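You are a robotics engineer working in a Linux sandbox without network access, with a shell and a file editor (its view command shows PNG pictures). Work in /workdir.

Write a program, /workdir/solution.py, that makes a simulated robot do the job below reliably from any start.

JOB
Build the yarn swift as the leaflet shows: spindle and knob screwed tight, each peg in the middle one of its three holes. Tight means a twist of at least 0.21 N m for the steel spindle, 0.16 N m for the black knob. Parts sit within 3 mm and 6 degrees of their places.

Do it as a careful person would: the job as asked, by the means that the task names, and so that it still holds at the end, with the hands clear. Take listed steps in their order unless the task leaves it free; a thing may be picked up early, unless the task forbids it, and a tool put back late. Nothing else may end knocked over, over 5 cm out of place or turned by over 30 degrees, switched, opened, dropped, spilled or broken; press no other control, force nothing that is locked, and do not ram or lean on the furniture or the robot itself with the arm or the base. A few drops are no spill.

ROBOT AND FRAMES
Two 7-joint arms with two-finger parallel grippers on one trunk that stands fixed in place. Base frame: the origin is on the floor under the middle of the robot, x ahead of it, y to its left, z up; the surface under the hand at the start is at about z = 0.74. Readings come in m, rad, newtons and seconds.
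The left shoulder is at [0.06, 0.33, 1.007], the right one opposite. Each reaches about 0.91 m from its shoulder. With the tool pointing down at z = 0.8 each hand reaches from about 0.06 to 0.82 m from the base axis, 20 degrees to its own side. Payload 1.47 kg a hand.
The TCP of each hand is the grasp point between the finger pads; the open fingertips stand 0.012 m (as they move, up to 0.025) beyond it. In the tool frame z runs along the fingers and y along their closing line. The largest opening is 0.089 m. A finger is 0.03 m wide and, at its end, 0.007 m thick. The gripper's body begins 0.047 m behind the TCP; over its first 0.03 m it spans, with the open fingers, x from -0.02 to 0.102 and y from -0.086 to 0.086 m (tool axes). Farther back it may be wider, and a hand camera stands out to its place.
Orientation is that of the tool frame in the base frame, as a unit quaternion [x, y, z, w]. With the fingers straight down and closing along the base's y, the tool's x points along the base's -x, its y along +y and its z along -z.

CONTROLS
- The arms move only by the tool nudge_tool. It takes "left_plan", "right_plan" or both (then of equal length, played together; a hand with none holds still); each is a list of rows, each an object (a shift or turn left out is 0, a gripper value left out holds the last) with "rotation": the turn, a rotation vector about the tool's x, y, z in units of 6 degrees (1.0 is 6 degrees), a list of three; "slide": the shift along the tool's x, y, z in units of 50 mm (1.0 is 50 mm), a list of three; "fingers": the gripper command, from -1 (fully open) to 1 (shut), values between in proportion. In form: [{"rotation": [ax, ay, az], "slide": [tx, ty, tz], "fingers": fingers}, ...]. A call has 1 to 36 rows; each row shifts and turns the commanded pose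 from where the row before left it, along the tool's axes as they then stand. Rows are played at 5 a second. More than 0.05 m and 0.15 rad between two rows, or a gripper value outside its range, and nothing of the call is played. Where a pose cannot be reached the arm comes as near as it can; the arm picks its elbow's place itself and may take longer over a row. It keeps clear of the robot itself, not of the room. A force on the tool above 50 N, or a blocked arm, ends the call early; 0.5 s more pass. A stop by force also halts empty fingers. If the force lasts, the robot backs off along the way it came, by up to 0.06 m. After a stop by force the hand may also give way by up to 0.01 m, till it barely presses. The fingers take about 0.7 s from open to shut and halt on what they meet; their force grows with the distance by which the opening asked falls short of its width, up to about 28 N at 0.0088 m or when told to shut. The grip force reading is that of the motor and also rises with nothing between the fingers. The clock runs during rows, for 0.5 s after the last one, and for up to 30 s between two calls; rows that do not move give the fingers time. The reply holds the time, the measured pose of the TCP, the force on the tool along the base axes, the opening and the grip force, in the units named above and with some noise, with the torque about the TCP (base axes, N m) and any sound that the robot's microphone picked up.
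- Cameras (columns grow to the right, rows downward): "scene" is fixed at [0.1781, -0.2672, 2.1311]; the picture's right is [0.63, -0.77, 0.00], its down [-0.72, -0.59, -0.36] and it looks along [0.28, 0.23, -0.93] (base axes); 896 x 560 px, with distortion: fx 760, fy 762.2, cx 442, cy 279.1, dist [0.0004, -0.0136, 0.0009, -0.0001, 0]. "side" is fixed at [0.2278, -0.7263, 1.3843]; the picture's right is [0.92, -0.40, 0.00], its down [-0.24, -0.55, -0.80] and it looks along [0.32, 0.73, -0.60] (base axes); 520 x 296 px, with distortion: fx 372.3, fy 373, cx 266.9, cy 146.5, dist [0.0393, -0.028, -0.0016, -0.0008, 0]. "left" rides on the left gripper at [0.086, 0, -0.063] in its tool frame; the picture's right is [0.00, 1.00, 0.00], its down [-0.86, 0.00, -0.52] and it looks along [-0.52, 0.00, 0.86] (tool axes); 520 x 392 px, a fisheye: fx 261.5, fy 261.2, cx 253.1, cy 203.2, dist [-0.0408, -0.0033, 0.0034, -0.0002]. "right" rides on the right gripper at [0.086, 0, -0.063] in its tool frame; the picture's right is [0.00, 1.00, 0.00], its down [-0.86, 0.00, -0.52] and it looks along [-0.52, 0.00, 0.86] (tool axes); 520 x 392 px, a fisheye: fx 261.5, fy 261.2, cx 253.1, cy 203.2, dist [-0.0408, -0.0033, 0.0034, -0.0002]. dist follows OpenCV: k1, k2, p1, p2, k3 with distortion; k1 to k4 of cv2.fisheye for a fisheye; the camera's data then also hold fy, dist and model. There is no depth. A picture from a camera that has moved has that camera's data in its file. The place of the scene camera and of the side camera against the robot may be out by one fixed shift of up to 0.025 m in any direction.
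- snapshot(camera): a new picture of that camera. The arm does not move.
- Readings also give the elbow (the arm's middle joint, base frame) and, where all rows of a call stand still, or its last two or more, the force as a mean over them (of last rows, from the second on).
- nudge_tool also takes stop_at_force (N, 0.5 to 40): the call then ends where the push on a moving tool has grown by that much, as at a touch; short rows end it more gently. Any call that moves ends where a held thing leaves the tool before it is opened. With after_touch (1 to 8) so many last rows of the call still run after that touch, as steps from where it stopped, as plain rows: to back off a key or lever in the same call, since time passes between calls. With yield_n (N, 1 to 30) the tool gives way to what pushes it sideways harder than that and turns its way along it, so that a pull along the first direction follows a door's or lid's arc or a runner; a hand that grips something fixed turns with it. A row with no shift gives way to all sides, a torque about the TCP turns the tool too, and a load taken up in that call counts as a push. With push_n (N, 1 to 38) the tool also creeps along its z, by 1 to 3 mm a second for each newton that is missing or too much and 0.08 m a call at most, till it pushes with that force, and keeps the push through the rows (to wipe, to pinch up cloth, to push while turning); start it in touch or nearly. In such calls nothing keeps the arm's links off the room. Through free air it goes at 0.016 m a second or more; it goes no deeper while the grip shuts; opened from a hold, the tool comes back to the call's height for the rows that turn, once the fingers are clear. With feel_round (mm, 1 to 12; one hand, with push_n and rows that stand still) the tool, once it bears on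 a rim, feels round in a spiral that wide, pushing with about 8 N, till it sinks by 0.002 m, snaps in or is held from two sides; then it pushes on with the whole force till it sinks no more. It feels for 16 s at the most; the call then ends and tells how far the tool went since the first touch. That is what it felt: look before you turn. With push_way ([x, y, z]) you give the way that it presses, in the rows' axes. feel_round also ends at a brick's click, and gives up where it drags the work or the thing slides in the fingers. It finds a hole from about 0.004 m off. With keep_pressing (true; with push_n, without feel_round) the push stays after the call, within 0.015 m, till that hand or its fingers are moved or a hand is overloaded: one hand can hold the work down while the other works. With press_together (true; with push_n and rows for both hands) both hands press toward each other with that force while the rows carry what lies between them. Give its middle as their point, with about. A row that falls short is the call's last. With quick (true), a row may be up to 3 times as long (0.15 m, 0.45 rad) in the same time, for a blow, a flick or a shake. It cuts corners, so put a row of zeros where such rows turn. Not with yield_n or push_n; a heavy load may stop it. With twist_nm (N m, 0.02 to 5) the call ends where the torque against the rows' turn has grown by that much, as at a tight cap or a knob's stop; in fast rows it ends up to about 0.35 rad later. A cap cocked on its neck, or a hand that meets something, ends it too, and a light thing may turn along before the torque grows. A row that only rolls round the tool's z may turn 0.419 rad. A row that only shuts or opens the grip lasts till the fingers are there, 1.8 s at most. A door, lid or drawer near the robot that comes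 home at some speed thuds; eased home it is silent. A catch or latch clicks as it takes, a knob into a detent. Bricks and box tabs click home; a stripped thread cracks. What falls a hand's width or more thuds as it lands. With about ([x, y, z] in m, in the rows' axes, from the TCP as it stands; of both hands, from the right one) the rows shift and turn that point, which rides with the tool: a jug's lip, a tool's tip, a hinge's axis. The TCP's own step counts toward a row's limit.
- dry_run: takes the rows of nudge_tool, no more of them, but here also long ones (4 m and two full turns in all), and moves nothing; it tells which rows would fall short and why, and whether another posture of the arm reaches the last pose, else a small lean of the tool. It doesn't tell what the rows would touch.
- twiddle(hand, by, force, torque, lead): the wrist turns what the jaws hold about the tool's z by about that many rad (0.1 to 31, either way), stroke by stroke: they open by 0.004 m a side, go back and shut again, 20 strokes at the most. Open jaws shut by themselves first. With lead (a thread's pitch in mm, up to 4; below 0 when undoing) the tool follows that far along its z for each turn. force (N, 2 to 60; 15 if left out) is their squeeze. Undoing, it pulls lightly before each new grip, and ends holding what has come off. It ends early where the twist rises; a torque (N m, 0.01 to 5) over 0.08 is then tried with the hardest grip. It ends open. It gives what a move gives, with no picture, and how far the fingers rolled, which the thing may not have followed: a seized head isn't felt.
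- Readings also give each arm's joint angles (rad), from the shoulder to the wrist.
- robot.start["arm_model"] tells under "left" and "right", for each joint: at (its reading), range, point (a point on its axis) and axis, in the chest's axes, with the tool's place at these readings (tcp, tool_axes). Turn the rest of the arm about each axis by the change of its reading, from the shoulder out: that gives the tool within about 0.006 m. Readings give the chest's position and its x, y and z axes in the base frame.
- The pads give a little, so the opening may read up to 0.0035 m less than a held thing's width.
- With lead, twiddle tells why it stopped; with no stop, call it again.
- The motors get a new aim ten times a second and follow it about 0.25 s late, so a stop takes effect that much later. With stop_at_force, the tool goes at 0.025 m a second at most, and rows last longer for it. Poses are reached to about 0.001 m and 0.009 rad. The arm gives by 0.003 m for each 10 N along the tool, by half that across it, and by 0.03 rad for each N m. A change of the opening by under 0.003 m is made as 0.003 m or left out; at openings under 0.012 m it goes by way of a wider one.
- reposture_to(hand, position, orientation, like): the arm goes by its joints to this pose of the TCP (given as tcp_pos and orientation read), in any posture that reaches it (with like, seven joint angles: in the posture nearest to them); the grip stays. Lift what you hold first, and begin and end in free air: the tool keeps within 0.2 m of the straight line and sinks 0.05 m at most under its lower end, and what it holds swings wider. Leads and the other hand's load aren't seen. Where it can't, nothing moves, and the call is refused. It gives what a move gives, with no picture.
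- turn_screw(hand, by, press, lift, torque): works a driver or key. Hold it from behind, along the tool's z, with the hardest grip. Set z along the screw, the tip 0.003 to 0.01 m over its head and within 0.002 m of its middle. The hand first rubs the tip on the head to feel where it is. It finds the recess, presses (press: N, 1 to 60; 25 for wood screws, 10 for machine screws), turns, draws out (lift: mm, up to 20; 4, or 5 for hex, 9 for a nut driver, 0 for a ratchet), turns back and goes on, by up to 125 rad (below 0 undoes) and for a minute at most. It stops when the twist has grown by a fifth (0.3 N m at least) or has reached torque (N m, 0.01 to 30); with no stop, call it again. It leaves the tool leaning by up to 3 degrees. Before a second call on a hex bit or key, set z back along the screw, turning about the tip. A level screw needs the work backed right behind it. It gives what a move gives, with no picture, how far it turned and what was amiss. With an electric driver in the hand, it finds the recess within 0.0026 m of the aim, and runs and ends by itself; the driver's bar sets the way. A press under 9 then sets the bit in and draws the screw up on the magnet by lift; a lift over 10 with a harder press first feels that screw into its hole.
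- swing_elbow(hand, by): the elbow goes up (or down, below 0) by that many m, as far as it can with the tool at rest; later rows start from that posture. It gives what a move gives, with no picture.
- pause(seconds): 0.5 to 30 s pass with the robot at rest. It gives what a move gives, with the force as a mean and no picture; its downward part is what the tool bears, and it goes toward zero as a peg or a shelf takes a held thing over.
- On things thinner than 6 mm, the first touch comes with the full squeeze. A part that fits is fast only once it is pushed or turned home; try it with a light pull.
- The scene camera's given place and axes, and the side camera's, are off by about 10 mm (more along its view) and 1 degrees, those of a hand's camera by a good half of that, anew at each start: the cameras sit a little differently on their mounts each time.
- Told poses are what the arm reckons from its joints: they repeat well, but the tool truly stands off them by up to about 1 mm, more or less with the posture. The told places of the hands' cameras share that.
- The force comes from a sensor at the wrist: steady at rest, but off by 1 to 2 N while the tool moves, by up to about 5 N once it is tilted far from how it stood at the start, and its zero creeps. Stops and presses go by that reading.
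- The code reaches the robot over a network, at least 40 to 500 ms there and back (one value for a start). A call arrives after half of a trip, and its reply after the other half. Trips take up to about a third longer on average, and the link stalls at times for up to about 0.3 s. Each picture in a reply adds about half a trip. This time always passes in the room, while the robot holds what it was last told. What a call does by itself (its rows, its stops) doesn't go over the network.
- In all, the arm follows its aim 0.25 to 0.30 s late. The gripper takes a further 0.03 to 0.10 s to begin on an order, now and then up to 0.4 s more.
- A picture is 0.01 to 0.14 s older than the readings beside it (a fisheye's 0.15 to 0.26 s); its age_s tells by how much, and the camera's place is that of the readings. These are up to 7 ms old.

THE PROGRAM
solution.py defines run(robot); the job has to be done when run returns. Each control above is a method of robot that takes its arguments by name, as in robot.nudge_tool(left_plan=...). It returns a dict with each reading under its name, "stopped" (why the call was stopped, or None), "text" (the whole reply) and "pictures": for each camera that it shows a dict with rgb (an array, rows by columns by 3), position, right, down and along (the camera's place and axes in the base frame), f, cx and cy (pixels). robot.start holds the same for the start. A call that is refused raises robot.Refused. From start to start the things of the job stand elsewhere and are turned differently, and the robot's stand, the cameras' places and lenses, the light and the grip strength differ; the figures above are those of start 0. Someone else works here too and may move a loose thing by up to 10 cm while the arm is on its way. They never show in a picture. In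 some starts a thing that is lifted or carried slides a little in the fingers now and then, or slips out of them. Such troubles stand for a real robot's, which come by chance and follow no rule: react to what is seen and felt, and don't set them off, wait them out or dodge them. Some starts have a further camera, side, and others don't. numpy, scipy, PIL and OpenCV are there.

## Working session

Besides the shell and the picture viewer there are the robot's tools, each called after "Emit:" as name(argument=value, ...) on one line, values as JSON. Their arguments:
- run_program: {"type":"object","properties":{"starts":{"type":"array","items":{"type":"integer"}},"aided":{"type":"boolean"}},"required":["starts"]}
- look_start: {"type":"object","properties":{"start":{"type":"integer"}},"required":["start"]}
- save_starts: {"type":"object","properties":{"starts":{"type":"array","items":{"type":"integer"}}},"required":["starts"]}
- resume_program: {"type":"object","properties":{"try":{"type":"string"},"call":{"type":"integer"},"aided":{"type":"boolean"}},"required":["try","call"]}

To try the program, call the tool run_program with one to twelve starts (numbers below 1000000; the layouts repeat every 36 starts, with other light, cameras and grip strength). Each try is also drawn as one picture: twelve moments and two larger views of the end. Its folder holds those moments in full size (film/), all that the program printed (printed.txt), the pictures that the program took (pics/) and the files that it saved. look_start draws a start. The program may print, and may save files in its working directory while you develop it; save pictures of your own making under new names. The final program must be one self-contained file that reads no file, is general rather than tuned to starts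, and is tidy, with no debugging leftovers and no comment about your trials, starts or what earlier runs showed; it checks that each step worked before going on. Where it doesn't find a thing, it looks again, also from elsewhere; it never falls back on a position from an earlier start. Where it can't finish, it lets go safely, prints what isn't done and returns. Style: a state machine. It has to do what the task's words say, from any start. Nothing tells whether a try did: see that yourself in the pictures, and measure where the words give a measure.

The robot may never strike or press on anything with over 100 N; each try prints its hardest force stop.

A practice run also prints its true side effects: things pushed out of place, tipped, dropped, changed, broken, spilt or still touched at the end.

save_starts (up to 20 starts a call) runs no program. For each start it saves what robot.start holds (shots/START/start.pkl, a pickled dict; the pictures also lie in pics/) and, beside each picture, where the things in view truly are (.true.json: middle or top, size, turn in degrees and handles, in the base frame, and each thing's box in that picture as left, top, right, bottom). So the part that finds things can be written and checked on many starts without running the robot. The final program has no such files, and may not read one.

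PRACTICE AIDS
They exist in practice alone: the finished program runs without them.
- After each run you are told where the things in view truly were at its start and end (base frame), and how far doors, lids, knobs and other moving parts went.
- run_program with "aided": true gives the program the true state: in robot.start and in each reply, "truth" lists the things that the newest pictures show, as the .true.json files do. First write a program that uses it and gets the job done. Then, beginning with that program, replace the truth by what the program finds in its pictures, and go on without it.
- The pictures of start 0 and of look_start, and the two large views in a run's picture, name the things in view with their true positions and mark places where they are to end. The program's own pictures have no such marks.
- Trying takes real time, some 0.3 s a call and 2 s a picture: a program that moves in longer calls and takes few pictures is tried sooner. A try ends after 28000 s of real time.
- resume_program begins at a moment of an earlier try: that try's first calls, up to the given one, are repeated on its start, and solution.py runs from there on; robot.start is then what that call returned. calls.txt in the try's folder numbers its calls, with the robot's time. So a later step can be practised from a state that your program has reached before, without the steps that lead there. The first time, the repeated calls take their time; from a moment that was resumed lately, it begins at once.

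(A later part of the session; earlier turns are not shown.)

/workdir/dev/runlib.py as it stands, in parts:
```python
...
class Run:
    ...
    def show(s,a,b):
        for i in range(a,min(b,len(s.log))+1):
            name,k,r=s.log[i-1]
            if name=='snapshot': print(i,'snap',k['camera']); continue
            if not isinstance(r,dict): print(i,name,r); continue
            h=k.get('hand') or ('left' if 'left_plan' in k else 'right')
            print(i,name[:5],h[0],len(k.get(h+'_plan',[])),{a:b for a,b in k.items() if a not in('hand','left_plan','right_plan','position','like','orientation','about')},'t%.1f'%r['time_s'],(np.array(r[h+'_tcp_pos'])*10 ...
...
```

Emit:
run_program(starts=[1,2,5,8,11,14,34,20], aided=true)

```text
start 1: the program ran to its end; ended at 1347 s after 509 calls; force stops 0; side effects: none; picture: runs/028_start1/film.png
truly, at the start (base frame, m): beech foot middle [0.702, -0.083, 0.753], turned -75.0 degrees; walnut foot middle [0.534, 0.129, 0.753], turned 54.0 degrees; beech arm middle [0.482, 0.463, 0.749], turned -177.0 degrees; walnut arm middle [0.409, -0.017, 0.749], turned -177.0 degrees; wooden spacer middle [0.723, 0.178, 0.753], turned 39.0 degrees; brass bearing ring middle [0.542, -0.184, 0.744], turned -145.0 degrees; brass bearing ring middle [0.418, -0.194, 0.744], turned -107.0 degrees; wooden peg middle [0.543, 0.328, 0.798], turned 107.0 degrees; wooden peg middle [0.558, 0.28, 0.798], turned 107.0 degrees; wooden peg middle [0.591, 0.343, 0.798], turned 107.0 degrees; wooden peg middle [0.605, 0.295, 0.798], turned 107.0 degrees; steel spindle middle [0.756, 0.416, 0.751], turned -78.0 degrees; black knob middle [0.553, -0.261, 0.75], turned 56.0 degrees; peg block middle [0.598, 0.319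, 0.753], turned -73.0 degrees
truly, at the end (base frame, m): beech foot middle [0.541, -0.025, 0.753], turned -131.0 degrees; walnut foot middle [0.541, -0.025, 0.753], turned -40.0 degrees; beech arm middle [0.541, -0.025, 0.825], turned 94.0 degrees; walnut arm middle [0.541, -0.025, 0.825], turned -176.0 degrees; wooden spacer middle [0.541, -0.026, 0.795], turned 11.0 degrees; brass bearing ring middle [0.541, -0.025, 0.812], turned -158.0 degrees; brass bearing ring middle [0.541, -0.025, 0.838], turned -44.0 degrees; wooden peg middle [0.549, -0.136, 0.866], turned -131.0 degrees; wooden peg middle [0.533, 0.085, 0.866], turned 79.0 degrees; wooden peg middle [0.652, -0.017, 0.866], turned -40.0 degrees; wooden peg middle [0.431, -0.033, 0.866], turned -176.0 degrees; steel spindle middle [0.541, -0.025, 0.799], turned -22.0 degrees; black knob middle [0.541, -0.025, 0.853], turned 168.0 degrees; peg block middle [0.598, 0.321, 0.753], turned -73.0 degrees; starched round mat middle [0.625, 0.72, 0.788], turned -79.0 degrees
spindle: tightened with 0.29 N m
walnut arm: it does not go home
knob: tightened with 0.29 N m
peg 1: the swift is not where it was
The swift is built.
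calls 509 real 2350

start 2: the program ran to its end; ended at 1314 s after 487 calls; force stops 0; side effects: none; picture: runs/028_start2/film.png
truly, at the start (base frame, m): beech foot middle [0.667, -0.077, 0.753], turned 139.0 degrees; walnut foot middle [0.751, -0.417, 0.753], turned 18.0 degrees; beech arm middle [0.465, 0.116, 0.749], turned 108.0 degrees; walnut arm middle [0.385, -0.143, 0.749], turned -14.0 degrees; wooden spacer middle [0.643, -0.195, 0.753], turned 60.0 degrees; brass bearing ring middle [0.63, -0.299, 0.744], turned 8.0 degrees; brass bearing ring middle [0.492, -0.359, 0.744], turned -158.0 degrees; wooden peg middle [0.595, 0.18, 0.798], turned 90.0 degrees; wooden peg middle [0.595, 0.13, 0.798], turned 90.0 degrees; wooden peg middle [0.645, 0.18, 0.798], turned 90.0 degrees; wooden peg middle [0.645, 0.13, 0.798], turned 90.0 degrees; steel spindle middle [0.753, 0.165, 0.751], turned 146.0 degrees; black knob middle [0.523, -0.264, 0.75], turned -79.0 degrees; starched round mat middle [0.625, 0.52, 0.788], turned -79.0 degrees; drying stand middle [0.625, 0.52, 0.763], turned 90.0 degrees
truly, at the end (base frame, m): beech foot middle [0.493, -0.051, 0.753], turned -146.0 degrees; walnut foot middle [0.493, -0.051, 0.753], turned -55.0 degrees; beech arm middle [0.493, -0.051, 0.825], turned 79.0 degrees; walnut arm middle [0.493, -0.051, 0.825], turned -11.0 degrees; wooden spacer middle [0.493, -0.052, 0.795], turned 71.0 degrees; brass bearing ring middle [0.493, -0.051, 0.812], turned -54.0 degrees; brass bearing ring middle [0.493, -0.051, 0.838], turned -138.0 degrees; wooden peg middle [0.472, -0.159, 0.866], turned -146.0 degrees; wooden peg middle [0.513, 0.058, 0.866], turned 64.0 degrees; wooden peg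 middle [0.601, -0.072, 0.866], turned -56.0 degrees; wooden peg middle [0.384, -0.03, 0.866], turned 169.0 degrees; steel spindle middle [0.493, -0.051, 0.799], turned 20.0 degrees; black knob middle [0.493, -0.051, 0.853], turned 17.0 degrees; starched round mat middle [0.625, 0.52, 0.788], turned -79.0 degrees; drying stand middle [0.625, 0.52, 0.763], turned 90.0 degrees
spindle: it does not go home
spindle: tightened with 0.29 N m
knob: tightened with 0.29 N m
The swift is built.
calls 487 real 2202

start 5: the program ran to its end; ended at 1251 s after 470 calls; force stops 0; side effects: none; picture: runs/028_start5/film.png
truly, at the start (base frame, m): beech foot middle [0.673, 0.071, 0.753], turned 32.0 degrees; walnut foot middle [0.649, -0.039, 0.753], turned 2.0 degrees; beech arm middle [0.391, 0.123, 0.749], turned 100.0 degrees; walnut arm middle [0.5, -0.113, 0.749], turned -86.0 degrees; wooden spacer middle [0.713, -0.096, 0.753], turned 1.0 degrees; brass bearing ring middle [0.765, -0.225, 0.744], turned -39.0 degrees; brass bearing ring middle [0.375, -0.105, 0.744], turned -168.0 degrees; wooden peg middle [0.538, 0.27, 0.798], turned 103.0 degrees; wooden peg middle [0.55, 0.222, 0.798], turned 103.0 degrees; wooden peg middle [0.587, 0.282, 0.798], turned 103.0 degrees; wooden peg middle [0.598, 0.233, 0.798], turned 103.0 degrees; steel spindle middle [0.736, 0.333, 0.751], turned 39.0 degrees; black knob middle [0.604, -0.208, 0.75], turned 50.0 degrees; peg block middle [0.593, 0.257, 0.753], turned -77.0 degrees
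truly, at the end (base frame, m): beech foot middle [0.539, -0.138, 0.753], turned -48.0 degrees; walnut foot middle [0.539, -0.138, 0.753], turned 41.0 degrees; beech arm middle [0.539, -0.137, 0.825], turned -1.0 degrees; walnut arm middle [0.539, -0.137, 0.825], turned -92.0 degrees; wooden spacer middle [0.54, -0.138, 0.795], turned -2.0 degrees; brass bearing ring middle [0.539, -0.137, 0.838], turned -90.0 degrees; brass bearing ring middle [0.54, -0.138, 0.812], turned 83.0 degrees; wooden peg middle [0.535, -0.248, 0.866], turned -138.0 degrees; wooden peg middle [0.543, -0.027, 0.866], turned 73.0 degrees; wooden peg middle [0.65, -0.138, 0.866], turned -46.0 degrees; wooden peg middle [0.428, -0.136, 0.866], turned 178.0 degrees; steel spindle middle [0.539, -0.138, 0.799], turned 37.0 degrees; black knob middle [0.539, -0.138, 0.853], turned -172.0 degrees; peg block middle [0.593, 0.257, 0.753], turned -77.0 degrees; starched round mat middle [0.625, 0.72, 0.788], turned -79.0 degrees
spindle: tightened with 0.29 N m
knob: tightened with 0.29 N m
The swift is built.
calls 470 real 2138

start 8: the program ran to its end; ended at 1227 s after 490 calls; force stops 0; side effects: none; picture: runs/028_start8/film.png
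truly, at the start (base frame, m): beech foot middle [0.443, 0.155, 0.753], turned 7.0 degrees; walnut foot middle [0.568, -0.15, 0.753], turned -104.0 degrees; beech arm middle [0.385, 0.052, 0.749], turned -3.0 degrees; walnut arm middle [0.495, -0.17, 0.749], turned -90.0 degrees; wooden spacer middle [0.699, -0.178, 0.753], turned 39.0 degrees; brass bearing ring middle [0.419, -0.036, 0.744], turned 120.0 degrees; brass bearing ring middle [0.662, -0.082, 0.744], turned -22.0 degrees; wooden peg middle [0.616, 0.308, 0.798], turned 89.0 degrees; wooden peg middle [0.615, 0.258, 0.798], turned 89.0 degrees; wooden peg middle [0.666, 0.307, 0.798], turned 89.0 degrees; wooden peg middle [0.665, 0.257, 0.798], turned 89.0 degrees; steel spindle middle [0.753, 0.336, 0.751], turned 83.0 degrees; black knob middle [0.646, -0.245, 0.75], turned 157.0 degrees; peg block middle [0.665, 0.282, 0.753], turned -91.0 degrees
truly, at the end (base frame, m): beech foot middle [0.454, -0.111, 0.753], turned -140.0 degrees; walnut foot middle [0.454, -0.111, 0.753], turned 131.0 degrees; beech arm middle [0.455, -0.111, 0.825], turned 177.0 degrees; walnut arm middle [0.455, -0.111, 0.825], turned -95.0 degrees; wooden spacer middle [0.455, -0.111, 0.795], turned 17.0 degrees; brass bearing ring middle [0.455, -0.111, 0.838], turned 85.0 degrees; brass bearing ring middle [0.455, -0.111, 0.812], turned -106.0 degrees; wooden peg middle [0.344, -0.105, 0.866], turned 102.0 degrees; wooden peg middle [0.564, -0.117, 0.866], turned -34.0 degrees; wooden peg middle [0.445, -0.222, 0.866], turned -170.0 degrees; wooden peg middle [0.464, -0.001, 0.866], turned 85.0 degrees; steel spindle middle [0.454, -0.111, 0.799], turned -2.0 degrees; black knob middle [0.454, -0.111, 0.853], turned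 -115.0 degrees; starched round mat middle [0.625, 0.62, 0.788], turned -79.0 degrees; drying stand middle [0.625, 0.62, 0.763], turned 90.0 degrees; peg block middle [0.665, 0.283, 0.753], turned -91.0 degrees
spindle: tightened with 0.30 N m
knob: tightened with 0.29 N m
The swift is built.
calls 490 real 2177

start 11: the program ran to its end; ended at 1074 s after 449 calls; force stops 0; side effects: none; picture: runs/028_start11/film.png
truly, at the start (base frame, m): beech foot middle [0.715, -0.003, 0.753], turned -104.0 degrees; walnut foot middle [0.602, 0.029, 0.753], turned 97.0 degrees; beech arm middle [0.423, 0.231, 0.749], turned -92.0 degrees; walnut arm middle [0.37, -0.153, 0.749], turned 67.0 degrees; wooden spacer middle [0.509, -0.093, 0.753], turned 6.0 degrees; brass bearing ring middle [0.73, -0.323, 0.744], turned 176.0 degrees; brass bearing ring middle [0.589, -0.179, 0.744], turned 125.0 degrees; wooden peg middle [0.565, 0.254, 0.798], turned 88.0 degrees; wooden peg middle [0.563, 0.204, 0.798], turned 88.0 degrees; wooden peg middle [0.615, 0.252, 0.798], turned 88.0 degrees; wooden peg middle [0.613, 0.202, 0.798], turned 88.0 degrees; steel spindle middle [0.719, 0.208, 0.751], turned 28.0 degrees; black knob middle [0.556, -0.358, 0.75], turned -168.0 degrees; peg block middle [0.614, 0.227, 0.753], turned -92.0 degrees
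truly, at the end (base frame, m): beech foot middle [0.52, -0.031, 0.753], turned -145.0 degrees; walnut foot middle [0.52, -0.031, 0.753], turned -54.0 degrees; beech arm middle [0.52, -0.031, 0.825], turned -100.0 degrees; walnut arm middle [0.52, -0.031, 0.825], turned -10.0 degrees; wooden spacer middle [0.52, -0.031, 0.795], turned 10.0 degrees; brass bearing ring middle [0.52, -0.031, 0.838], turned -178.0 degrees; brass bearing ring middle [0.52, -0.031, 0.812], turned 53.0 degrees; wooden peg middle [0.501, -0.14, 0.866], turned -160.0 degrees; wooden peg middle [0.539, 0.078, 0.866], turned -24.0 degrees; wooden peg middle [0.629, -0.049, 0.866], turned -69.0 degrees; wooden peg middle [0.412, -0.013, 0.866], turned -175.0 degrees; steel spindle middle [0.52, -0.031, 0.799], turned 2.0 degrees; black knob middle [0.52, -0.031, 0.853], turned -67.0 degrees; starched round mat middle [0.625, 0.62, 0.788], turned -79.0 degrees; drying stand middle [0.625, 0.62, 0.763], turned 90.0 degrees; peg block middle [0.614, 0.229, 0.753], turned -92.0 degrees
spindle: tightened with 0.29 N m
knob: tightened with 0.29 N m
The swift is built.
calls 449 real 1855

start 14: the program ran to its end; ended at 320 s after 117 calls; force stops 0; side effects: none; picture: runs/028_start14/film.png
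truly, at the start (base frame, m): beech foot middle [0.647, -0.025, 0.753], turned -124.0 degrees; walnut foot middle [0.795, -0.276, 0.753], turned -85.0 degrees; beech arm middle [0.431, 0.123, 0.749], turned -116.0 degrees; walnut arm middle [0.57, -0.387, 0.749], turned 3.0 degrees; wooden spacer middle [0.535, -0.137, 0.753], turned -124.0 degrees; brass bearing ring middle [0.785, -0.114, 0.744], turned -66.0 degrees; brass bearing ring middle [0.723, -0.252, 0.744], turned 104.0 degrees; wooden peg middle [0.637, 0.212, 0.798], turned 80.0 degrees; wooden peg middle [0.628, 0.163, 0.798], turned 80.0 degrees; wooden peg middle [0.686, 0.203, 0.798], turned 80.0 degrees; wooden peg middle [0.677, 0.154, 0.798], turned 80.0 degrees; steel spindle middle [0.804, 0.152, 0.751], turned -42.0 degrees; black knob middle [0.595, -0.269, 0.75], turned -77.0 degrees; starched round mat middle [0.675, 0.52, 0.788], turned -79.0 degrees; drying stand middle [0.675, 0.52, 0.763], turned 90.0 degrees
truly, at the end (base frame, m): beech foot middle [0.52, -0.05, 0.753], turned -110.0 degrees; walnut foot middle [0.795, -0.276, 0.753], turned -85.0 degrees; beech arm middle [0.431, 0.123, 0.749], turned -116.0 degrees; walnut arm middle [0.57, -0.387, 0.749], turned 3.0 degrees; wooden spacer middle [0.525, -0.227, 0.753], turned -109.0 degrees; brass bearing ring middle [0.785, -0.114, 0.744], turned -66.0 degrees; brass bearing ring middle [0.723, -0.252, 0.744], turned 104.0 degrees; wooden peg middle [0.637, 0.212, 0.798], turned 80.0 degrees; wooden peg middle [0.628, 0.163, 0.798], turned 80.0 degrees; wooden peg middle [0.686, 0.203, 0.798], turned 80.0 degrees; wooden peg middle [0.677, 0.154, 0.798], turned 80.0 degrees; steel spindle middle [0.804, 0.152, 0.751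], turned -42.0 degrees; black knob middle [0.595, -0.269, 0.75], turned -77.0 degrees; starched round mat middle [0.675, 0.52, 0.788], turned -79.0 degrees; drying stand middle [0.675, 0.52, 0.763], turned 90.0 degrees
walnut foot: there is no way to grip the walnut foot
walnut foot: there is no way to grip the walnut foot
walnut foot: there is no way to grip the walnut foot
walnut foot: there is no way to grip the walnut foot
walnut foot: there is no way to grip the walnut foot
walnut foot: there is no way to grip the walnut foot
walnut foot: there is no way to grip the walnut foot
walnut foot: there is no way to grip the walnut foot
walnut foot: there is no way to grip the walnut foot
walnut foot: there is no way to grip the walnut foot
Not done: walnut foot not fitted; spindle not fitted; spacer not fitted; lower ring not fitted; beech arm not fitted; walnut arm not fitted; upper ring not fitted; knob not fitted; peg 1 not fitted; peg 2 not fitted; peg 3 not fitted; peg 4 not fitted
calls 117 real 315

start 34: the program ran to its end; ended at 545 s after 232 calls; force stops 0; side effects: sw spindle is still touched; picture: runs/028_start34/film.png
truly, at the start (base frame, m): beech foot middle [0.687, 0.415, 0.753], turned 174.0 degrees; walnut foot middle [0.583, -0.074, 0.753], turned 80.0 degrees; beech arm middle [0.392, 0.183, 0.749], turned -4.0 degrees; walnut arm middle [0.506, -0.16, 0.749], turned -92.0 degrees; wooden spacer middle [0.705, -0.24, 0.753], turned -80.0 degrees; brass bearing ring middle [0.599, 0.142, 0.744], turned -150.0 degrees; brass bearing ring middle [0.423, -0.091, 0.744], turned -16.0 degrees; wooden peg middle [0.556, 0.304, 0.798], turned 101.0 degrees; wooden peg middle [0.565, 0.255, 0.798], turned 101.0 degrees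; wooden peg middle [0.605, 0.314, 0.798], turned 101.0 degrees; wooden peg middle [0.614, 0.264, 0.798], turned 101.0 degrees; steel spindle middle [0.776, 0.334, 0.751], turned -160.0 degrees; black knob middle [0.686, -0.014, 0.75], turned -175.0 degrees; peg block middle [0.61, 0.289, 0.753], turned -79.0 degrees
truly, at the end (base frame, m): beech foot middle [0.366, -0.433, 0.937], turned 131.0 degrees; walnut foot middle [0.366, -0.433, 0.937], turned 42.0 degrees; beech arm middle [0.393, 0.185, 0.749], turned -4.0 degrees; walnut arm middle [0.239, -0.089, 0.749], turned -90.0 degrees; wooden spacer middle [0.705, -0.24, 0.753], turned -80.0 degrees; brass bearing ring middle [0.599, 0.142, 0.744], turned -150.0 degrees; brass bearing ring middle [0.375, -0.266, 0.744], turned -60.0 degrees; wooden peg middle [0.556, 0.304, 0.798], turned 101.0 degrees; wooden peg middle [0.565, 0.255, 0.798], turned 101.0 degrees; wooden peg middle [0.605, 0.314, 0.798], turned 101.0 degrees; wooden peg middle [0.614, 0.264, 0.798], turned 101.0 degrees; steel spindle middle [0.375, -0.436, 0.987], turned -152.0 degrees; black knob middle [0.686, -0.014, 0.75], turned -175.0 degrees; peg block middle [0.61, 0.289, 0.753], turned -79.0 degrees; starched round mat middle [0.625, 0.67, 0.788], turned -79.0 degrees
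spindle: its thread has not caught
spindle: the swift is not where it was
spindle: the spindle does not come to rest on the table there
spindle: the spindle does not come to rest on the table there
spindle: the spindle does not come to rest on the table there
spindle: the spindle does not come to rest on the table there
spindle: the spindle does not come to rest on the table there
spindle: the spindle does not come to rest on the table there
spindle: the spindle does not come to rest on the table there
spindle: the spindle does not come to rest on the table there
while letting go: there is no room to lay the spindle down
Not done: spindle not fitted; spacer not fitted; lower ring not fitted; beech arm not fitted; walnut arm not fitted; upper ring not fitted; knob not fitted; peg 1 not fitted; peg 2 not fitted; peg 3 not fitted; peg 4 not fitted; the finished swift not found again
calls 232 real 875

start 20: the program ran to its end; ended at 1250 s after 500 calls; force stops 0; side effects: none; picture: runs/028_start20/film.png
truly, at the start (base frame, m): beech foot middle [0.679, 0.06, 0.753], turned -177.0 degrees; walnut foot middle [0.605, -0.148, 0.753], turned -71.0 degrees; beech arm middle [0.495, 0.23, 0.749], turned -90.0 degrees; walnut arm middle [0.397, 0.036, 0.749], turned 88.0 degrees; wooden spacer middle [0.747, -0.285, 0.753], turned -126.0 degrees; brass bearing ring middle [0.571, 0.117, 0.744], turned -72.0 degrees; brass bearing ring middle [0.714, -0.025, 0.744], turned 143.0 degrees; wooden peg middle [0.573, 0.269, 0.798], turned 104.0 degrees; wooden peg middle [0.585, 0.22, 0.798], turned 104.0 degrees; wooden peg middle [0.622, 0.281, 0.798], turned 104.0 degrees; wooden peg middle [0.634, 0.232, 0.798], turned 104.0 degrees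; steel spindle middle [0.709, 0.212, 0.751], turned -110.0 degrees; black knob middle [0.88, -0.256, 0.75], turned -50.0 degrees; peg block middle [0.628, 0.257, 0.753], turned -76.0 degrees
truly, at the end (base frame, m): beech foot middle [0.472, -0.09, 0.753], turned 4.0 degrees; walnut foot middle [0.472, -0.09, 0.753], turned -86.0 degrees; beech arm middle [0.472, -0.09, 0.825], turned -144.0 degrees; walnut arm middle [0.472, -0.09, 0.825], turned 126.0 degrees; wooden spacer middle [0.472, -0.09, 0.795], turned -148.0 degrees; brass bearing ring middle [0.472, -0.09, 0.812], turned -155.0 degrees; brass bearing ring middle [0.472, -0.09, 0.838], turned 122.0 degrees; wooden peg middle [0.573, 0.269, 0.798], turned 104.0 degrees; wooden peg middle [0.491, 0.268, 0.748], turned 81.0 degrees; wooden peg middle [0.621, 0.281, 0.798], turned 104.0 degrees; wooden peg middle [0.633, 0.232, 0.798], turned 104.0 degrees; steel spindle middle [0.472, -0.09, 0.799], turned -109.0 degrees; black knob middle [0.472, -0.09, 0.853], turned -28.0 degrees; starched round mat middle [0.625, 0.62, 0.788], turned -79.0 degrees; drying stand middle [0.625, 0.62, 0.763], turned 90.0 degrees; peg block middle [0.627, 0.257, 0.753], turned -76.0 degrees
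truly, parts that move: light switch rocker turns from -7 (shut) to 7 (open) degrees: 7 at the start, 7 to 7 on the way, 7 at the end
spindle: tightened with 0.29 N m
beech arm: it does not go home
beech arm: it does not go home
beech arm: it does not go home
upper ring: the ring is askew in the fingers
knob: tightened with 0.29 N m
peg 2: nudge_tool was refused: row 1 steps farther than a row can; nothing moved
peg 2: the peg 2 is not at its place
peg 2: there is no way to grip the peg
peg 2: there is no way to grip the peg
peg 2: there is no way to grip the peg
peg 2: there is no way to grip the peg
peg 2: there is no way to grip the peg
peg 2: there is no way to grip the peg
peg 2: there is no way to grip the peg
peg 2: there is no way to grip the peg
Not done: peg 1 not fitted; peg 2 not fitted; peg 3 not fitted; peg 4 not fitted
calls 500 real 1734
```

```bash
cd /workdir; cat dev/runlib.py; for s in 1 2 5 8 11 20; do echo "== $s"; grep -E "torque|TIGHTEN" runs/028_start$s/notes.txt; done
```

```text
from lib import *
import built
class Run:
    def __init__(s,name):
        s.start,s.log,s.marks=pickle.load(open(f'/workdir/runs/{name}/log.pkl','rb'))
    def builder(s,n):
        """state at the last mark at or before call n"""
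        m=[m for m in s.marks if m[0]<=n][-1]
        class F: start=s.start; Refused=KeyError
        if 'rgb' not in F.start['pictures']['left']: pass
        b=restore(F,m[2]); b.rig.readings=s.readings(m[0]); return b
    def readings(s,n):
        for name,k,r in s.log[:n][::-1]:
            if name!='snapshot' and isinstance(r,dict): return r
        return s.start
    def view(s,n,mounts=None):
        """n: 1-based call number of a snapshot"""
        name,k,r=s.log[n-1]; assert name=='snapshot',name; h=k['camera']; rd=s.readings(n)
        mounts=mounts or s.builder(max(n,s.marks[min(1,len(s.marks)-1)][0])).rig.mounts
        return View(r['pictures'][h],h,mounts[h],[Body('gripper',gripper(rd[x+'_gripper_width']),tool(rd,x)) for x in HANDS])
    def truth(s,n,name):
        return [t for t in s.log[n-1][2].get('truth',[]) if NAMES.get(t['name'],t['name'])==name]
    def show(s,a,b):
        for i in range(a,min(b,len(s.log))+1):
            name,k,r=s.log[i-1]
            if name=='snapshot': print(i,'snap',k['camera']); continue
            if not isinstance(r,dict): print(i,name,r); continue
            h=k.get('hand') or ('left' if 'left_plan' in k else 'right')
            print(i,name[:5],h[0],len(k.get(h+'_plan',[])),{a:b for a,b in k.items() if a not in('hand','left_plan','right_plan','position','like','orientation','about')},'t%.1f'%r['time_s'],(np.array(r[h+'_tcp_pos'])*1000).round(1),'F',r[h+'_contact_force'],'M',r[h+'_moment'],'w%.1f'%(r[h+'_gripper_width']*1000),r['stopped'] or '')
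def sheet(R,ns,bodies=None,s=1.3,out='tmp/a.png',cols=2):
    ims=[]
    for n in ns:
        v=R.view(n); b=R.builder(n); bs=bodies or b.scene.bodies(); im=drawfit(v,bs,s); cv2.putText(im,'%d %s'%(n,v.hand),(5,20),0,0.6,(0,255,255),2); ims.append(im)
    while len(ims)%cols: ims.append(ims[0]*0)
    cv2.imwrite(out,np.vstack([np.hstack(ims[i:i+cols]) for i in range(0,len(ims),cols)]))
def zoom(v,bodies,centre,half=55,s=5,others=None):
    im=drawfit(v,bodies,s,others); c=(v.pixels(centre)*s).astype(int); h=half*s
    im=cv2.copyMakeBorder(im,h,h,h,h,0); return im[c[1]:c[1]+2*h,c[0]:c[0]+2*h]
== 1
106 t=302 TIGHTEN spindle
   118 torque 0.29 0.09 5.52 foot=-53 spin=11 knob=56
   122 torque 0.43 0.09 44.81 foot=-53 spin=8 knob=56
281 t=758 TIGHTEN knob
   292 torque 0.22 0.00 45.40 foot=-43 spin=-14 knob=175
   296 torque 0.29 0.00 15.94 foot=-43 spin=-22 knob=167
   300 torque 0.29 0.00 19.16 foot=-43 spin=-25 knob=164
== 2
156 t=419 TIGHTEN spindle
   167 torque 0.29 -0.03 15.27 foot=-42 spin=43 knob=-79
   171 torque 0.29 -0.03 16.63 foot=-42 spin=42 knob=-79
287 t=787 TIGHTEN knob
   298 torque 0.29 -0.01 29.56 foot=-54 spin=20 knob=18
   302 torque 0.29 -0.01 0.93 foot=-54 spin=20 knob=18
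== 5
120 t=334 TIGHTEN spindle
   132 torque 0.29 0.02 7.65 foot=55 spin=59 knob=80
   136 torque 0.36 0.02 44.98 foot=54 spin=58 knob=80
253 t=705 TIGHTEN knob
   264 torque 0.29 -0.01 31.66 foot=38 spin=35 knob=-174
   268 torque 0.29 -0.01 1.09 foot=37 spin=32 knob=-176
== 8
123 t=327 TIGHTEN spindle
   134 torque 0.23 0.02 45.30 foot=136 spin=49 knob=157
   138 torque 0.33 0.02 45.45 foot=136 spin=48 knob=157
   142 torque 0.30 0.02 45.91 foot=136 spin=47 knob=157
263 t=684 TIGHTEN knob
   274 torque 0.20 0.01 45.12 foot=125 spin=4 knob=-105
   278 torque 0.29 0.01 22.90 foot=125 spin=-5 knob=-118
   282 torque 0.29 0.01 27.80 foot=124 spin=-10 knob=-122
== 11
119 t=296 TIGHTEN spindle
   131 torque 0.29 0.07 15.10 foot=-24 spin=43 knob=-168
   135 torque 0.29 0.07 14.50 foot=-25 spin=43 knob=-168
253 t=623 TIGHTEN knob
   264 torque 0.29 0.00 20.50 foot=-52 spin=4 knob=-66
   268 torque 0.29 0.00 21.92 foot=-53 spin=3 knob=-66
== 20
106 t=277 TIGHTEN spindle
   120 torque 0.29 0.01 10.74 foot=-79 spin=-57 knob=-50
   124 torque 0.29 0.01 16.34 foot=-79 spin=-58 knob=-50
374 t=909 TIGHTEN knob
   387 torque 0.20 -0.02 45.01 foot=-92 spin=-99 knob=-13
   391 torque 0.29 -0.02 20.14 foot=-93 spin=-112 knob=-32
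   395 torque 0.29 -0.02 20.86 foot=-93 spin=-116 knob=-35
```

```bash
cd /workdir; sed -n '/MOUNT spindle/,$p' runs/028_start34/notes.txt | head -60
```

```text
99 t=218 MOUNT spindle
   101   ERR spindle [-1.3 1.7 0.48] tilt 5 0.78
   101 load [0.19 -0.13 -0.02] [-0.15 0.47 0.00] 0.91 41
   101 cross beech foot 0.99 218 219
   101 swift [-0.17 -0.26 0.0] [70.6 160.7]
   101 aim walnut foot [-0.07 0.09 -0.00] 0.96 119
   106 gap 13.36 [0.20 -0.40 0.0]
   108 gap 13.56 [0.20 -0.60 -0.20]
   110 gap 0.06 [0.90 -0.10 -1.5]
   111 stroke 4.57 [1.5 1.1 -3.4] [0.20 -0.40 0.30] -0.03 False
   113 stroke 9.81 [-0.32 0.25 -2.9] [-1.5 -0.40 2.9] 0.04 False
   114 MISHAP its thread has not caught
114 t=257 RECOVER spindle
115 t=260 SEARCH spindle
   119 missing []
   123 measure 0.71 99 126
   123 load [-3.1 -0.28 -1.1] [-0.23 -5.4 -0.01] 0.71 99
124 t=282 MOUNT spindle
   126 slid? 0.92 35 [2.1 0.27 0.01] 0.91 35
   126   ERR spindle [-0.00 0.17 -2.8] tilt 6 2.84
   126 load [-0.17 0.32 2.7] [0.15 2.5 0.01] 0.91 35
   126 cross beech foot 0.16 73 223
   126 swift [0.0 0.0 0.0] [70.6 160.7]
   126 MISHAP the swift is not where it was
126 t=289 RECOVER spindle
127 t=291 SEARCH spindle
   131 cross beech foot 0.09 76 424
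   131 cross beech foot 0.03 19 469
   131 cross beech foot 0.03 22 404
   131 cross beech foot 0.02 12 479
   131 cross beech foot 0.03 20 392
   131 cross beech foot 0.09 32 223
   131 cross beech foot 0.03 10 264
   131 cross beech foot 0.07 17 239
   131 cross beech foot 0.03 16 271
   131 cross beech foot 0.03 8 264
   131 missing ['swift']
   135 cross beech foot 0.06 63 850
   135 cross beech foot 0.03 34 936
   135 cross beech foot 0.03 39 812
   135 cross beech foot 0.02 23 949
   135 cross beech foot 0.03 27 768
   135 cross beech foot 0.03 37 430
   135 cross beech foot 0.03 19 532
   135 cross beech foot 0.04 38 519
   135 cross beech foot 0.02 17 570
   135 cross beech foot 0.04 21 484
   135 gone peg 0.23 64
   135 missing ['swift']
   137   ERR spindle [-0.06 -0.10 -3.0] tilt 2 0.53
   137 load [-0.44 0.16 -0.01] [0.05 -0.01 -0.00] 0.96 37
   139 put 12.50
   139 MISHAP the spindle does not come to rest on the table there
139 t=319 RECOVER spindle
140 t=325 SEARCH spindle
   144 cross beech foot 0.00 6 505
   144 cross beech foot 0.04 55 472
   144 cross beech foot 0.02 57 500
   144 cross beech foot 0.02 16 462
   144 cross beech foot 0.06 40 416
```

```bash
cd /workdir; cat > tmp/s.py <<'E'
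import sys; sys.path.insert(0,'/workdir/dev')
from runlib import *
Run(sys.argv[1]).show(int(sys.argv[2]),int(sys.argv[3]))
E
python3 tmp/s.py 028_start34 99 118; for s in 1 2 5 8 11 20; do echo == $s;  grep -E "stroke" runs/028_start$s/notes.txt; done
```

```text
99 repos l 0 {} t217.9 [ 379.5  440.  1029.6] F [-0.1, 0.4, -0.5] M [-0.06, -0.01, 0.0] w45.6 
100 nudge r 33 {} t225.2 [483.3 -51.2 888.7] F [0.3, 0.0, -1.5] M [0.0, 0.05, 0.0] w8.0 
101 snap right
102 nudge r 1 {} t226.3 [483.1 -51.2 882. ] F [0.4, -0.3, -1.5] M [0.04, 0.06, 0.0] w8.0 
103 nudge r 3 {} t227.5 [482.  -50.9 867.2] F [0.4, -0.1, -1.4] M [0.01, 0.06, 0.0] w8.0 
104 nudge r 3 {} t228.7 [483.  -52.  868.8] F [0.2, -0.1, -1.5] M [0.0, 0.03, 0.0] w8.0 
105 nudge r 3 {} t229.8 [482.6 -50.9 868. ] F [0.2, -0.3, -1.6] M [0.04, 0.03, 0.01] w8.0 
106 nudge r 18 {'stop_at_force': 3.0} t231.8 [482.2 -50.7 862.6] F [0.2, -0.4, 0.0] M [0.02, 0.05, 0.0] w8.0 stopped in row 7 (right hand): the force on the tool changed by as much as was asked; the commanded pose now lies on the row's line, as far along as the tool got
107 nudge r 1 {} t232.6 [482.2 -50.8 866.5] F [0.3, -0.2, -1.4] M [0.01, 0.03, 0.01] w8.0 
108 nudge r 17 {'stop_at_force': 3.0} t234.3 [481.6 -50.3 862.8] F [0.2, -0.6, -0.2] M [0.04, 0.06, 0.02] w8.0 stopped in row 6 (right hand): the force on the tool changed by as much as was asked; the commanded pose now lies on the row's line, as far along as the tool got
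109 nudge r 1 {} t235.1 [481.6 -50.2 866.5] F [0.5, -0.4, -1.7] M [0.04, 0.08, 0.01] w8.0 
110 nudge r 17 {'stop_at_force': 3.0} t238.6 [483.6 -51.6 849.3] F [0.9, -0.1, -1.5] M [-0.15, 0.13, 0.03] w7.6 stopped in row 15 (right hand): the force on the tool changed by as much as was asked; the commanded pose now lies on the row's line, as far along as the tool got
111 nudge r 33 {'push_n': 3, 'twist_nm': 0.13} t245.8 [484.1 -48.7 848.4] F [0.2, -0.4, 0.3] M [-0.05, -0.03, -0.03] w7.6 
112 nudge r 17 {} t250.8 [482.7 -49.9 849.9] F [-0.1, 0.5, -0.3] M [0.06, 0.06, 0.02] w7.6 
113 nudge r 13 {'push_n': 3, 'twist_nm': 0.13} t254.3 [482.3 -49.5 848.9] F [-1.5, -0.4, 2.9] M [0.05, 0.05, 0.04] w7.6 
114 nudge r 6 {'stop_at_force': 1.8} t256.9 [483.4 -50.  851.5] F [0.3, -0.3, -0.7] M [0.03, 0.04, 0.0] w7.6 
115 nudge r 7 {'stop_at_force': 6} t259.6 [482.3 -50.2 876. ] F [0.5, 0.1, -3.8] M [-0.04, 0.08, 0.0] w7.6 
116 nudge r 27 {} t265.7 [480.1 -52.4 924.1] F [0.4, -0.1, -3.6] M [-0.03, 0.1, 0.01] w7.6 
117 snap right
118 nudge r 16 {} t269.7 [506.7 -69.6 920. ] F [0.3, -0.3, -3.7] M [0.02, 0.03, 0.0] w7.6 
== 1
   91 stroke 4.58 [0.85 0.16 -1.5] [0.20 0.20 0.60] 0.02 False
   93 stroke 9.83 [0.35 0.66 -2.7] [0.0 -0.30 2.1] 0.01 False
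   96 stroke 15.07 [0.65 0.06 -2.3] [1.4 -0.10 2.0] 0.01 False
   98 stroke 20.30 [-0.05 -0.14 -5.0] [-0.10 -0.10 2.8] 0.03 False
   100 stroke 25.54 [-0.55 0.16 -6.1] [-0.30 -0.60 2.8] 0.03 False
   102 stroke 30.78 [1.1 -0.54 -7.4] [-0.60 -1.6 3.9] 0.04 False
   104 stroke 36.02 [-0.35 1.2 -8.8] [0.20 -0.50 3.4] 0.04 False
   256 stroke 4.49 [0.04 0.51 -0.90] [-2.0 -0.10 2.6] 0.02 False
   258 stroke 9.73 [0.74 -0.89 -1.9] [-0.40 -0.10 2.7] 0.01 False
   261 stroke 14.97 [0.34 0.11 -2.8] [1.0 -1.3 0.80] 0.02 False
   263 stroke 20.20 [-0.26 -0.69 -4.4] [-0.90 -2.6 3.8] 0.03 False
   265 stroke 25.45 [-0.16 1.2 -6.1] [-0.50 -0.30 2.8] 0.00 False
   267 stroke 30.68 [0.04 -0.49 -7.0] [-1.1 -0.10 3.2] 0.03 False
   269 stroke 35.92 [0.04 -0.29 -7.9] [-0.10 -1.0 3.0] 0.02 False
   271 stroke 41.16 [0.14 1.0 -8.9] [-0.10 -1.3 0.40] -0.08 True
== 2
   141 stroke 4.57 [0.32 3.2 -8.1] [-0.20 -0.80 -0.10] 0.02 False
   143 stroke 9.81 [0.22 -0.99 -2.7] [0.80 -2.0 2.5] -0.02 False
   146 stroke 15.05 [0.52 0.21 -3.4] [-0.40 -1.1 3.4] 0.01 False
   148 stroke 20.29 [-0.48 -0.09 -5.6] [-0.90 -1.4 3.9] 0.02 False
   150 stroke 25.53 [0.12 -0.59 -6.7] [0.0 -1.8 3.7] 0.02 False
   152 stroke 30.77 [-0.18 1.2 -7.5] [0.60 -1.6 1.8] 0.00 False
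   154 stroke 36.01 [0.52 -1.1 -9.1] [1.1 -1.8 3.6] 0.03 False
   262 stroke 4.70 [-0.77 0.42 -3.5] [-0.10 -2.4 2.6] 0.01 False
   264 stroke 9.94 [1.8 0.32 -2.6] [2.2 0.10 3.1] 0.02 False
   267 stroke 15.18 [0.03 0.62 -3.1] [-0.70 -1.1 2.5] 0.01 False
   269 stroke 20.42 [0.23 0.32 -5.0] [0.40 -0.90 3.1] 0.01 False
   271 stroke 25.66 [-0.17 -0.48 -6.7] [0.50 -1.9 2.6] 0.01 False
   273 stroke 30.90 [0.23 0.22 -7.6] [0.60 -0.80 2.4] 0.00 False
   275 stroke 36.14 [0.03 -0.58 -8.3] [0.50 -0.80 2.1] 0.00 False
   277 stroke 41.21 [-0.47 0.32 -8.8] [-0.70 -1.0 0.50] -0.14 True
== 5
   105 stroke 4.74 [1.3 1.8 -2.2] [-0.40 1.3 -0.10] -0.01 False
   107 stroke 9.98 [0.14 -0.61 -3.2] [-0.30 -0.10 1.9] 0.03 False
   110 stroke 15.23 [0.14 -0.31 -2.5] [-0.50 0.20 2.4] 0.00 False
   112 stroke 20.47 [0.34 0.19 -5.0] [0.0 0.10 1.7] 0.02 False
   114 stroke 25.70 [-0.36 -0.11 -6.2] [-0.70 0.0 3.9] 0.02 False
   116 stroke 30.94 [0.04 -0.01 -7.7] [-0.50 0.70 2.3] 0.02 False
   118 stroke 36.18 [0.24 -0.11 -8.3] [0.80 -0.40 3.0] 0.04 False
   228 stroke 4.58 [-0.24 0.22 -0.83] [-1.7 -1.8 1.2] 0.00 False
   230 stroke 9.82 [0.36 -0.08 -1.4] [-0.60 0.60 2.6] -0.02 False
   233 stroke 15.06 [-0.64 0.22 -2.3] [-0.50 1.9 3.9] 0.03 False
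   235 stroke 20.31 [0.56 0.02 -5.1] [-0.90 -0.20 3.1] 0.00 False
   237 stroke 25.55 [0.16 -0.28 -5.7] [-0.60 0.50 4.5] 0.02 False
   239 stroke 30.80 [-0.14 -0.18 -7.1] [-0.10 0.10 3.1] 0.03 False
   241 stroke 36.04 [-0.84 0.42 -7.7] [-2.4 0.10 3.1] 0.02 False
   243 stroke 41.21 [1.1 -0.48 -8.0] [-1.0 -0.30 0.90] -0.02 True
== 8
   108 stroke 4.62 [-0.79 -0.44 -0.89] [-0.40 -0.20 2.9] 0.03 False
   110 stroke 9.86 [0.21 0.26 -2.7] [0.20 -0.50 2.9] 0.04 False
   113 stroke 15.10 [0.71 0.36 -2.7] [0.90 -0.40 2.7] 0.03 False
   115 stroke 20.35 [-0.59 0.56 -5.2] [-1.2 0.0 2.9] 0.03 False
   117 stroke 25.59 [0.21 -0.24 -5.6] [-0.40 -0.30 3.1] 0.03 False
   119 stroke 30.83 [-0.09 -0.34 -7.5] [-0.20 0.50 2.7] 0.04 False
   121 stroke 36.07 [-0.39 0.36 -7.4] [-0.10 -0.40 2.5] 0.07 False
   239 stroke 4.71 [-0.33 -1.2 -0.82] [-2.5 -1.8 3.4] 0.01 False
   241 stroke 9.95 [0.07 -0.40 -2.3] [-0.40 -0.30 3.3] 0.03 False
   244 stroke 15.19 [0.27 1.00 -3.0] [-1.4 -0.50 3.4] 0.04 False
   246 stroke 20.43 [0.17 -0.40 -4.5] [-0.30 -0.60 2.9] 0.02 False
   248 stroke 25.67 [-0.63 -0.30 -5.4] [-0.90 -1.3 3.3] 0.03 False
   250 stroke 30.91 [1.1 0.20 -6.7] [0.30 1.0 3.9] 0.04 False
   252 stroke 36.15 [-1.5 0.70 -8.7] [-1.9 0.70 0.40] 0.02 False
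   254 stroke 41.21 [1.4 -0.20 -7.2] [0.10 -1.1 0.30] -0.02 True
== 11
   104 stroke 4.57 [0.11 0.21 -2.5] [-0.20 -0.50 2.3] -0.03 False
   106 stroke 9.81 [-0.39 -0.19 -2.9] [-0.30 0.0 3.4] 0.03 False
   109 stroke 15.05 [0.41 -0.39 -3.2] [-0.70 0.70 3.7] 0.01 False
   111 stroke 20.30 [0.11 0.41 -4.7] [-0.20 -0.10 3.0] -0.01 False
   113 stroke 25.54 [-0.19 0.01 -6.3] [-0.30 0.40 2.4] 0.02 False
   115 stroke 30.79 [0.61 -0.39 -6.6] [-0.20 -0.30 2.7] 0.03 False
   117 stroke 36.03 [-0.79 0.31 -8.0] [0.10 -0.50 3.2] 0.06 False
   228 stroke 4.73 [-0.63 0.96 -3.4] [-2.1 -0.40 4.0] 0.03 False
   230 stroke 9.97 [2.0 -1.6 -2.9] [2.0 -1.4 2.8] 0.03 False
   233 stroke 15.21 [-0.53 0.26 -3.0] [1.2 -1.0 2.9] 0.02 False
   235 stroke 20.45 [0.37 0.86 -5.0] [0.10 0.90 3.9] 0.02 False
   237 stroke 25.69 [-1.0 -0.74 -6.4] [-1.8 -0.70 3.3] 0.02 False
   239 stroke 30.93 [2.2 -0.84 -6.9] [2.6 -0.40 3.4] 0.03 False
   241 stroke 36.17 [-1.9 1.8 -8.3] [-2.5 0.40 2.9] 0.03 False
   243 stroke 41.21 [1.1 -2.2 -8.5] [1.0 -1.2 0.80] -0.10 True
== 20
   91 stroke 4.59 [-0.43 0.79 -0.38] [-0.70 0.0 3.0] 0.01 False
   93 stroke 9.83 [0.57 -0.41 -2.4] [-0.20 0.30 3.1] 0.02 False
   96 stroke 15.07 [0.27 0.69 -3.2] [-1.4 -0.60 3.0] 0.02 False
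   98 stroke 20.31 [-1.1 0.09 -5.8] [-1.5 0.40 3.0] -0.03 False
   100 stroke 25.56 [1.8 -0.41 -5.6] [1.8 -0.20 3.7] 0.03 False
   102 stroke 30.80 [-2.0 0.69 -8.0] [-1.1 0.40 2.5] 0.03 False
   104 stroke 36.04 [1.3 -0.91 -8.1] [-0.20 0.40 2.8] 0.03 False
   349 stroke 4.61 [-0.37 -0.02 -0.70] [-1.2 1.3 2.5] 0.02 False
   351 stroke 9.85 [1.0 -0.62 -2.6] [0.0 0.50 2.4] 0.03 False
   354 stroke 15.09 [-1.9 -0.12 -2.7] [-1.1 0.30 2.5] 0.02 False
   356 stroke 20.33 [0.73 0.28 -5.9] [-0.90 -1.0 1.5] 0.00 False
   358 stroke 25.56 [0.63 -0.02 -5.4] [-0.30 1.4 2.5] 0.02 False
   360 stroke 30.80 [-0.47 0.08 -8.1] [-0.90 0.70 2.0] 0.02 False
   362 stroke 36.05 [1.0 -0.12 -9.5] [0.70 0.30 1.4] 0.00 False
   364 stroke 41.21 [-0.57 -0.02 -8.6] [0.90 -0.30 -0.50] -0.04 True
```

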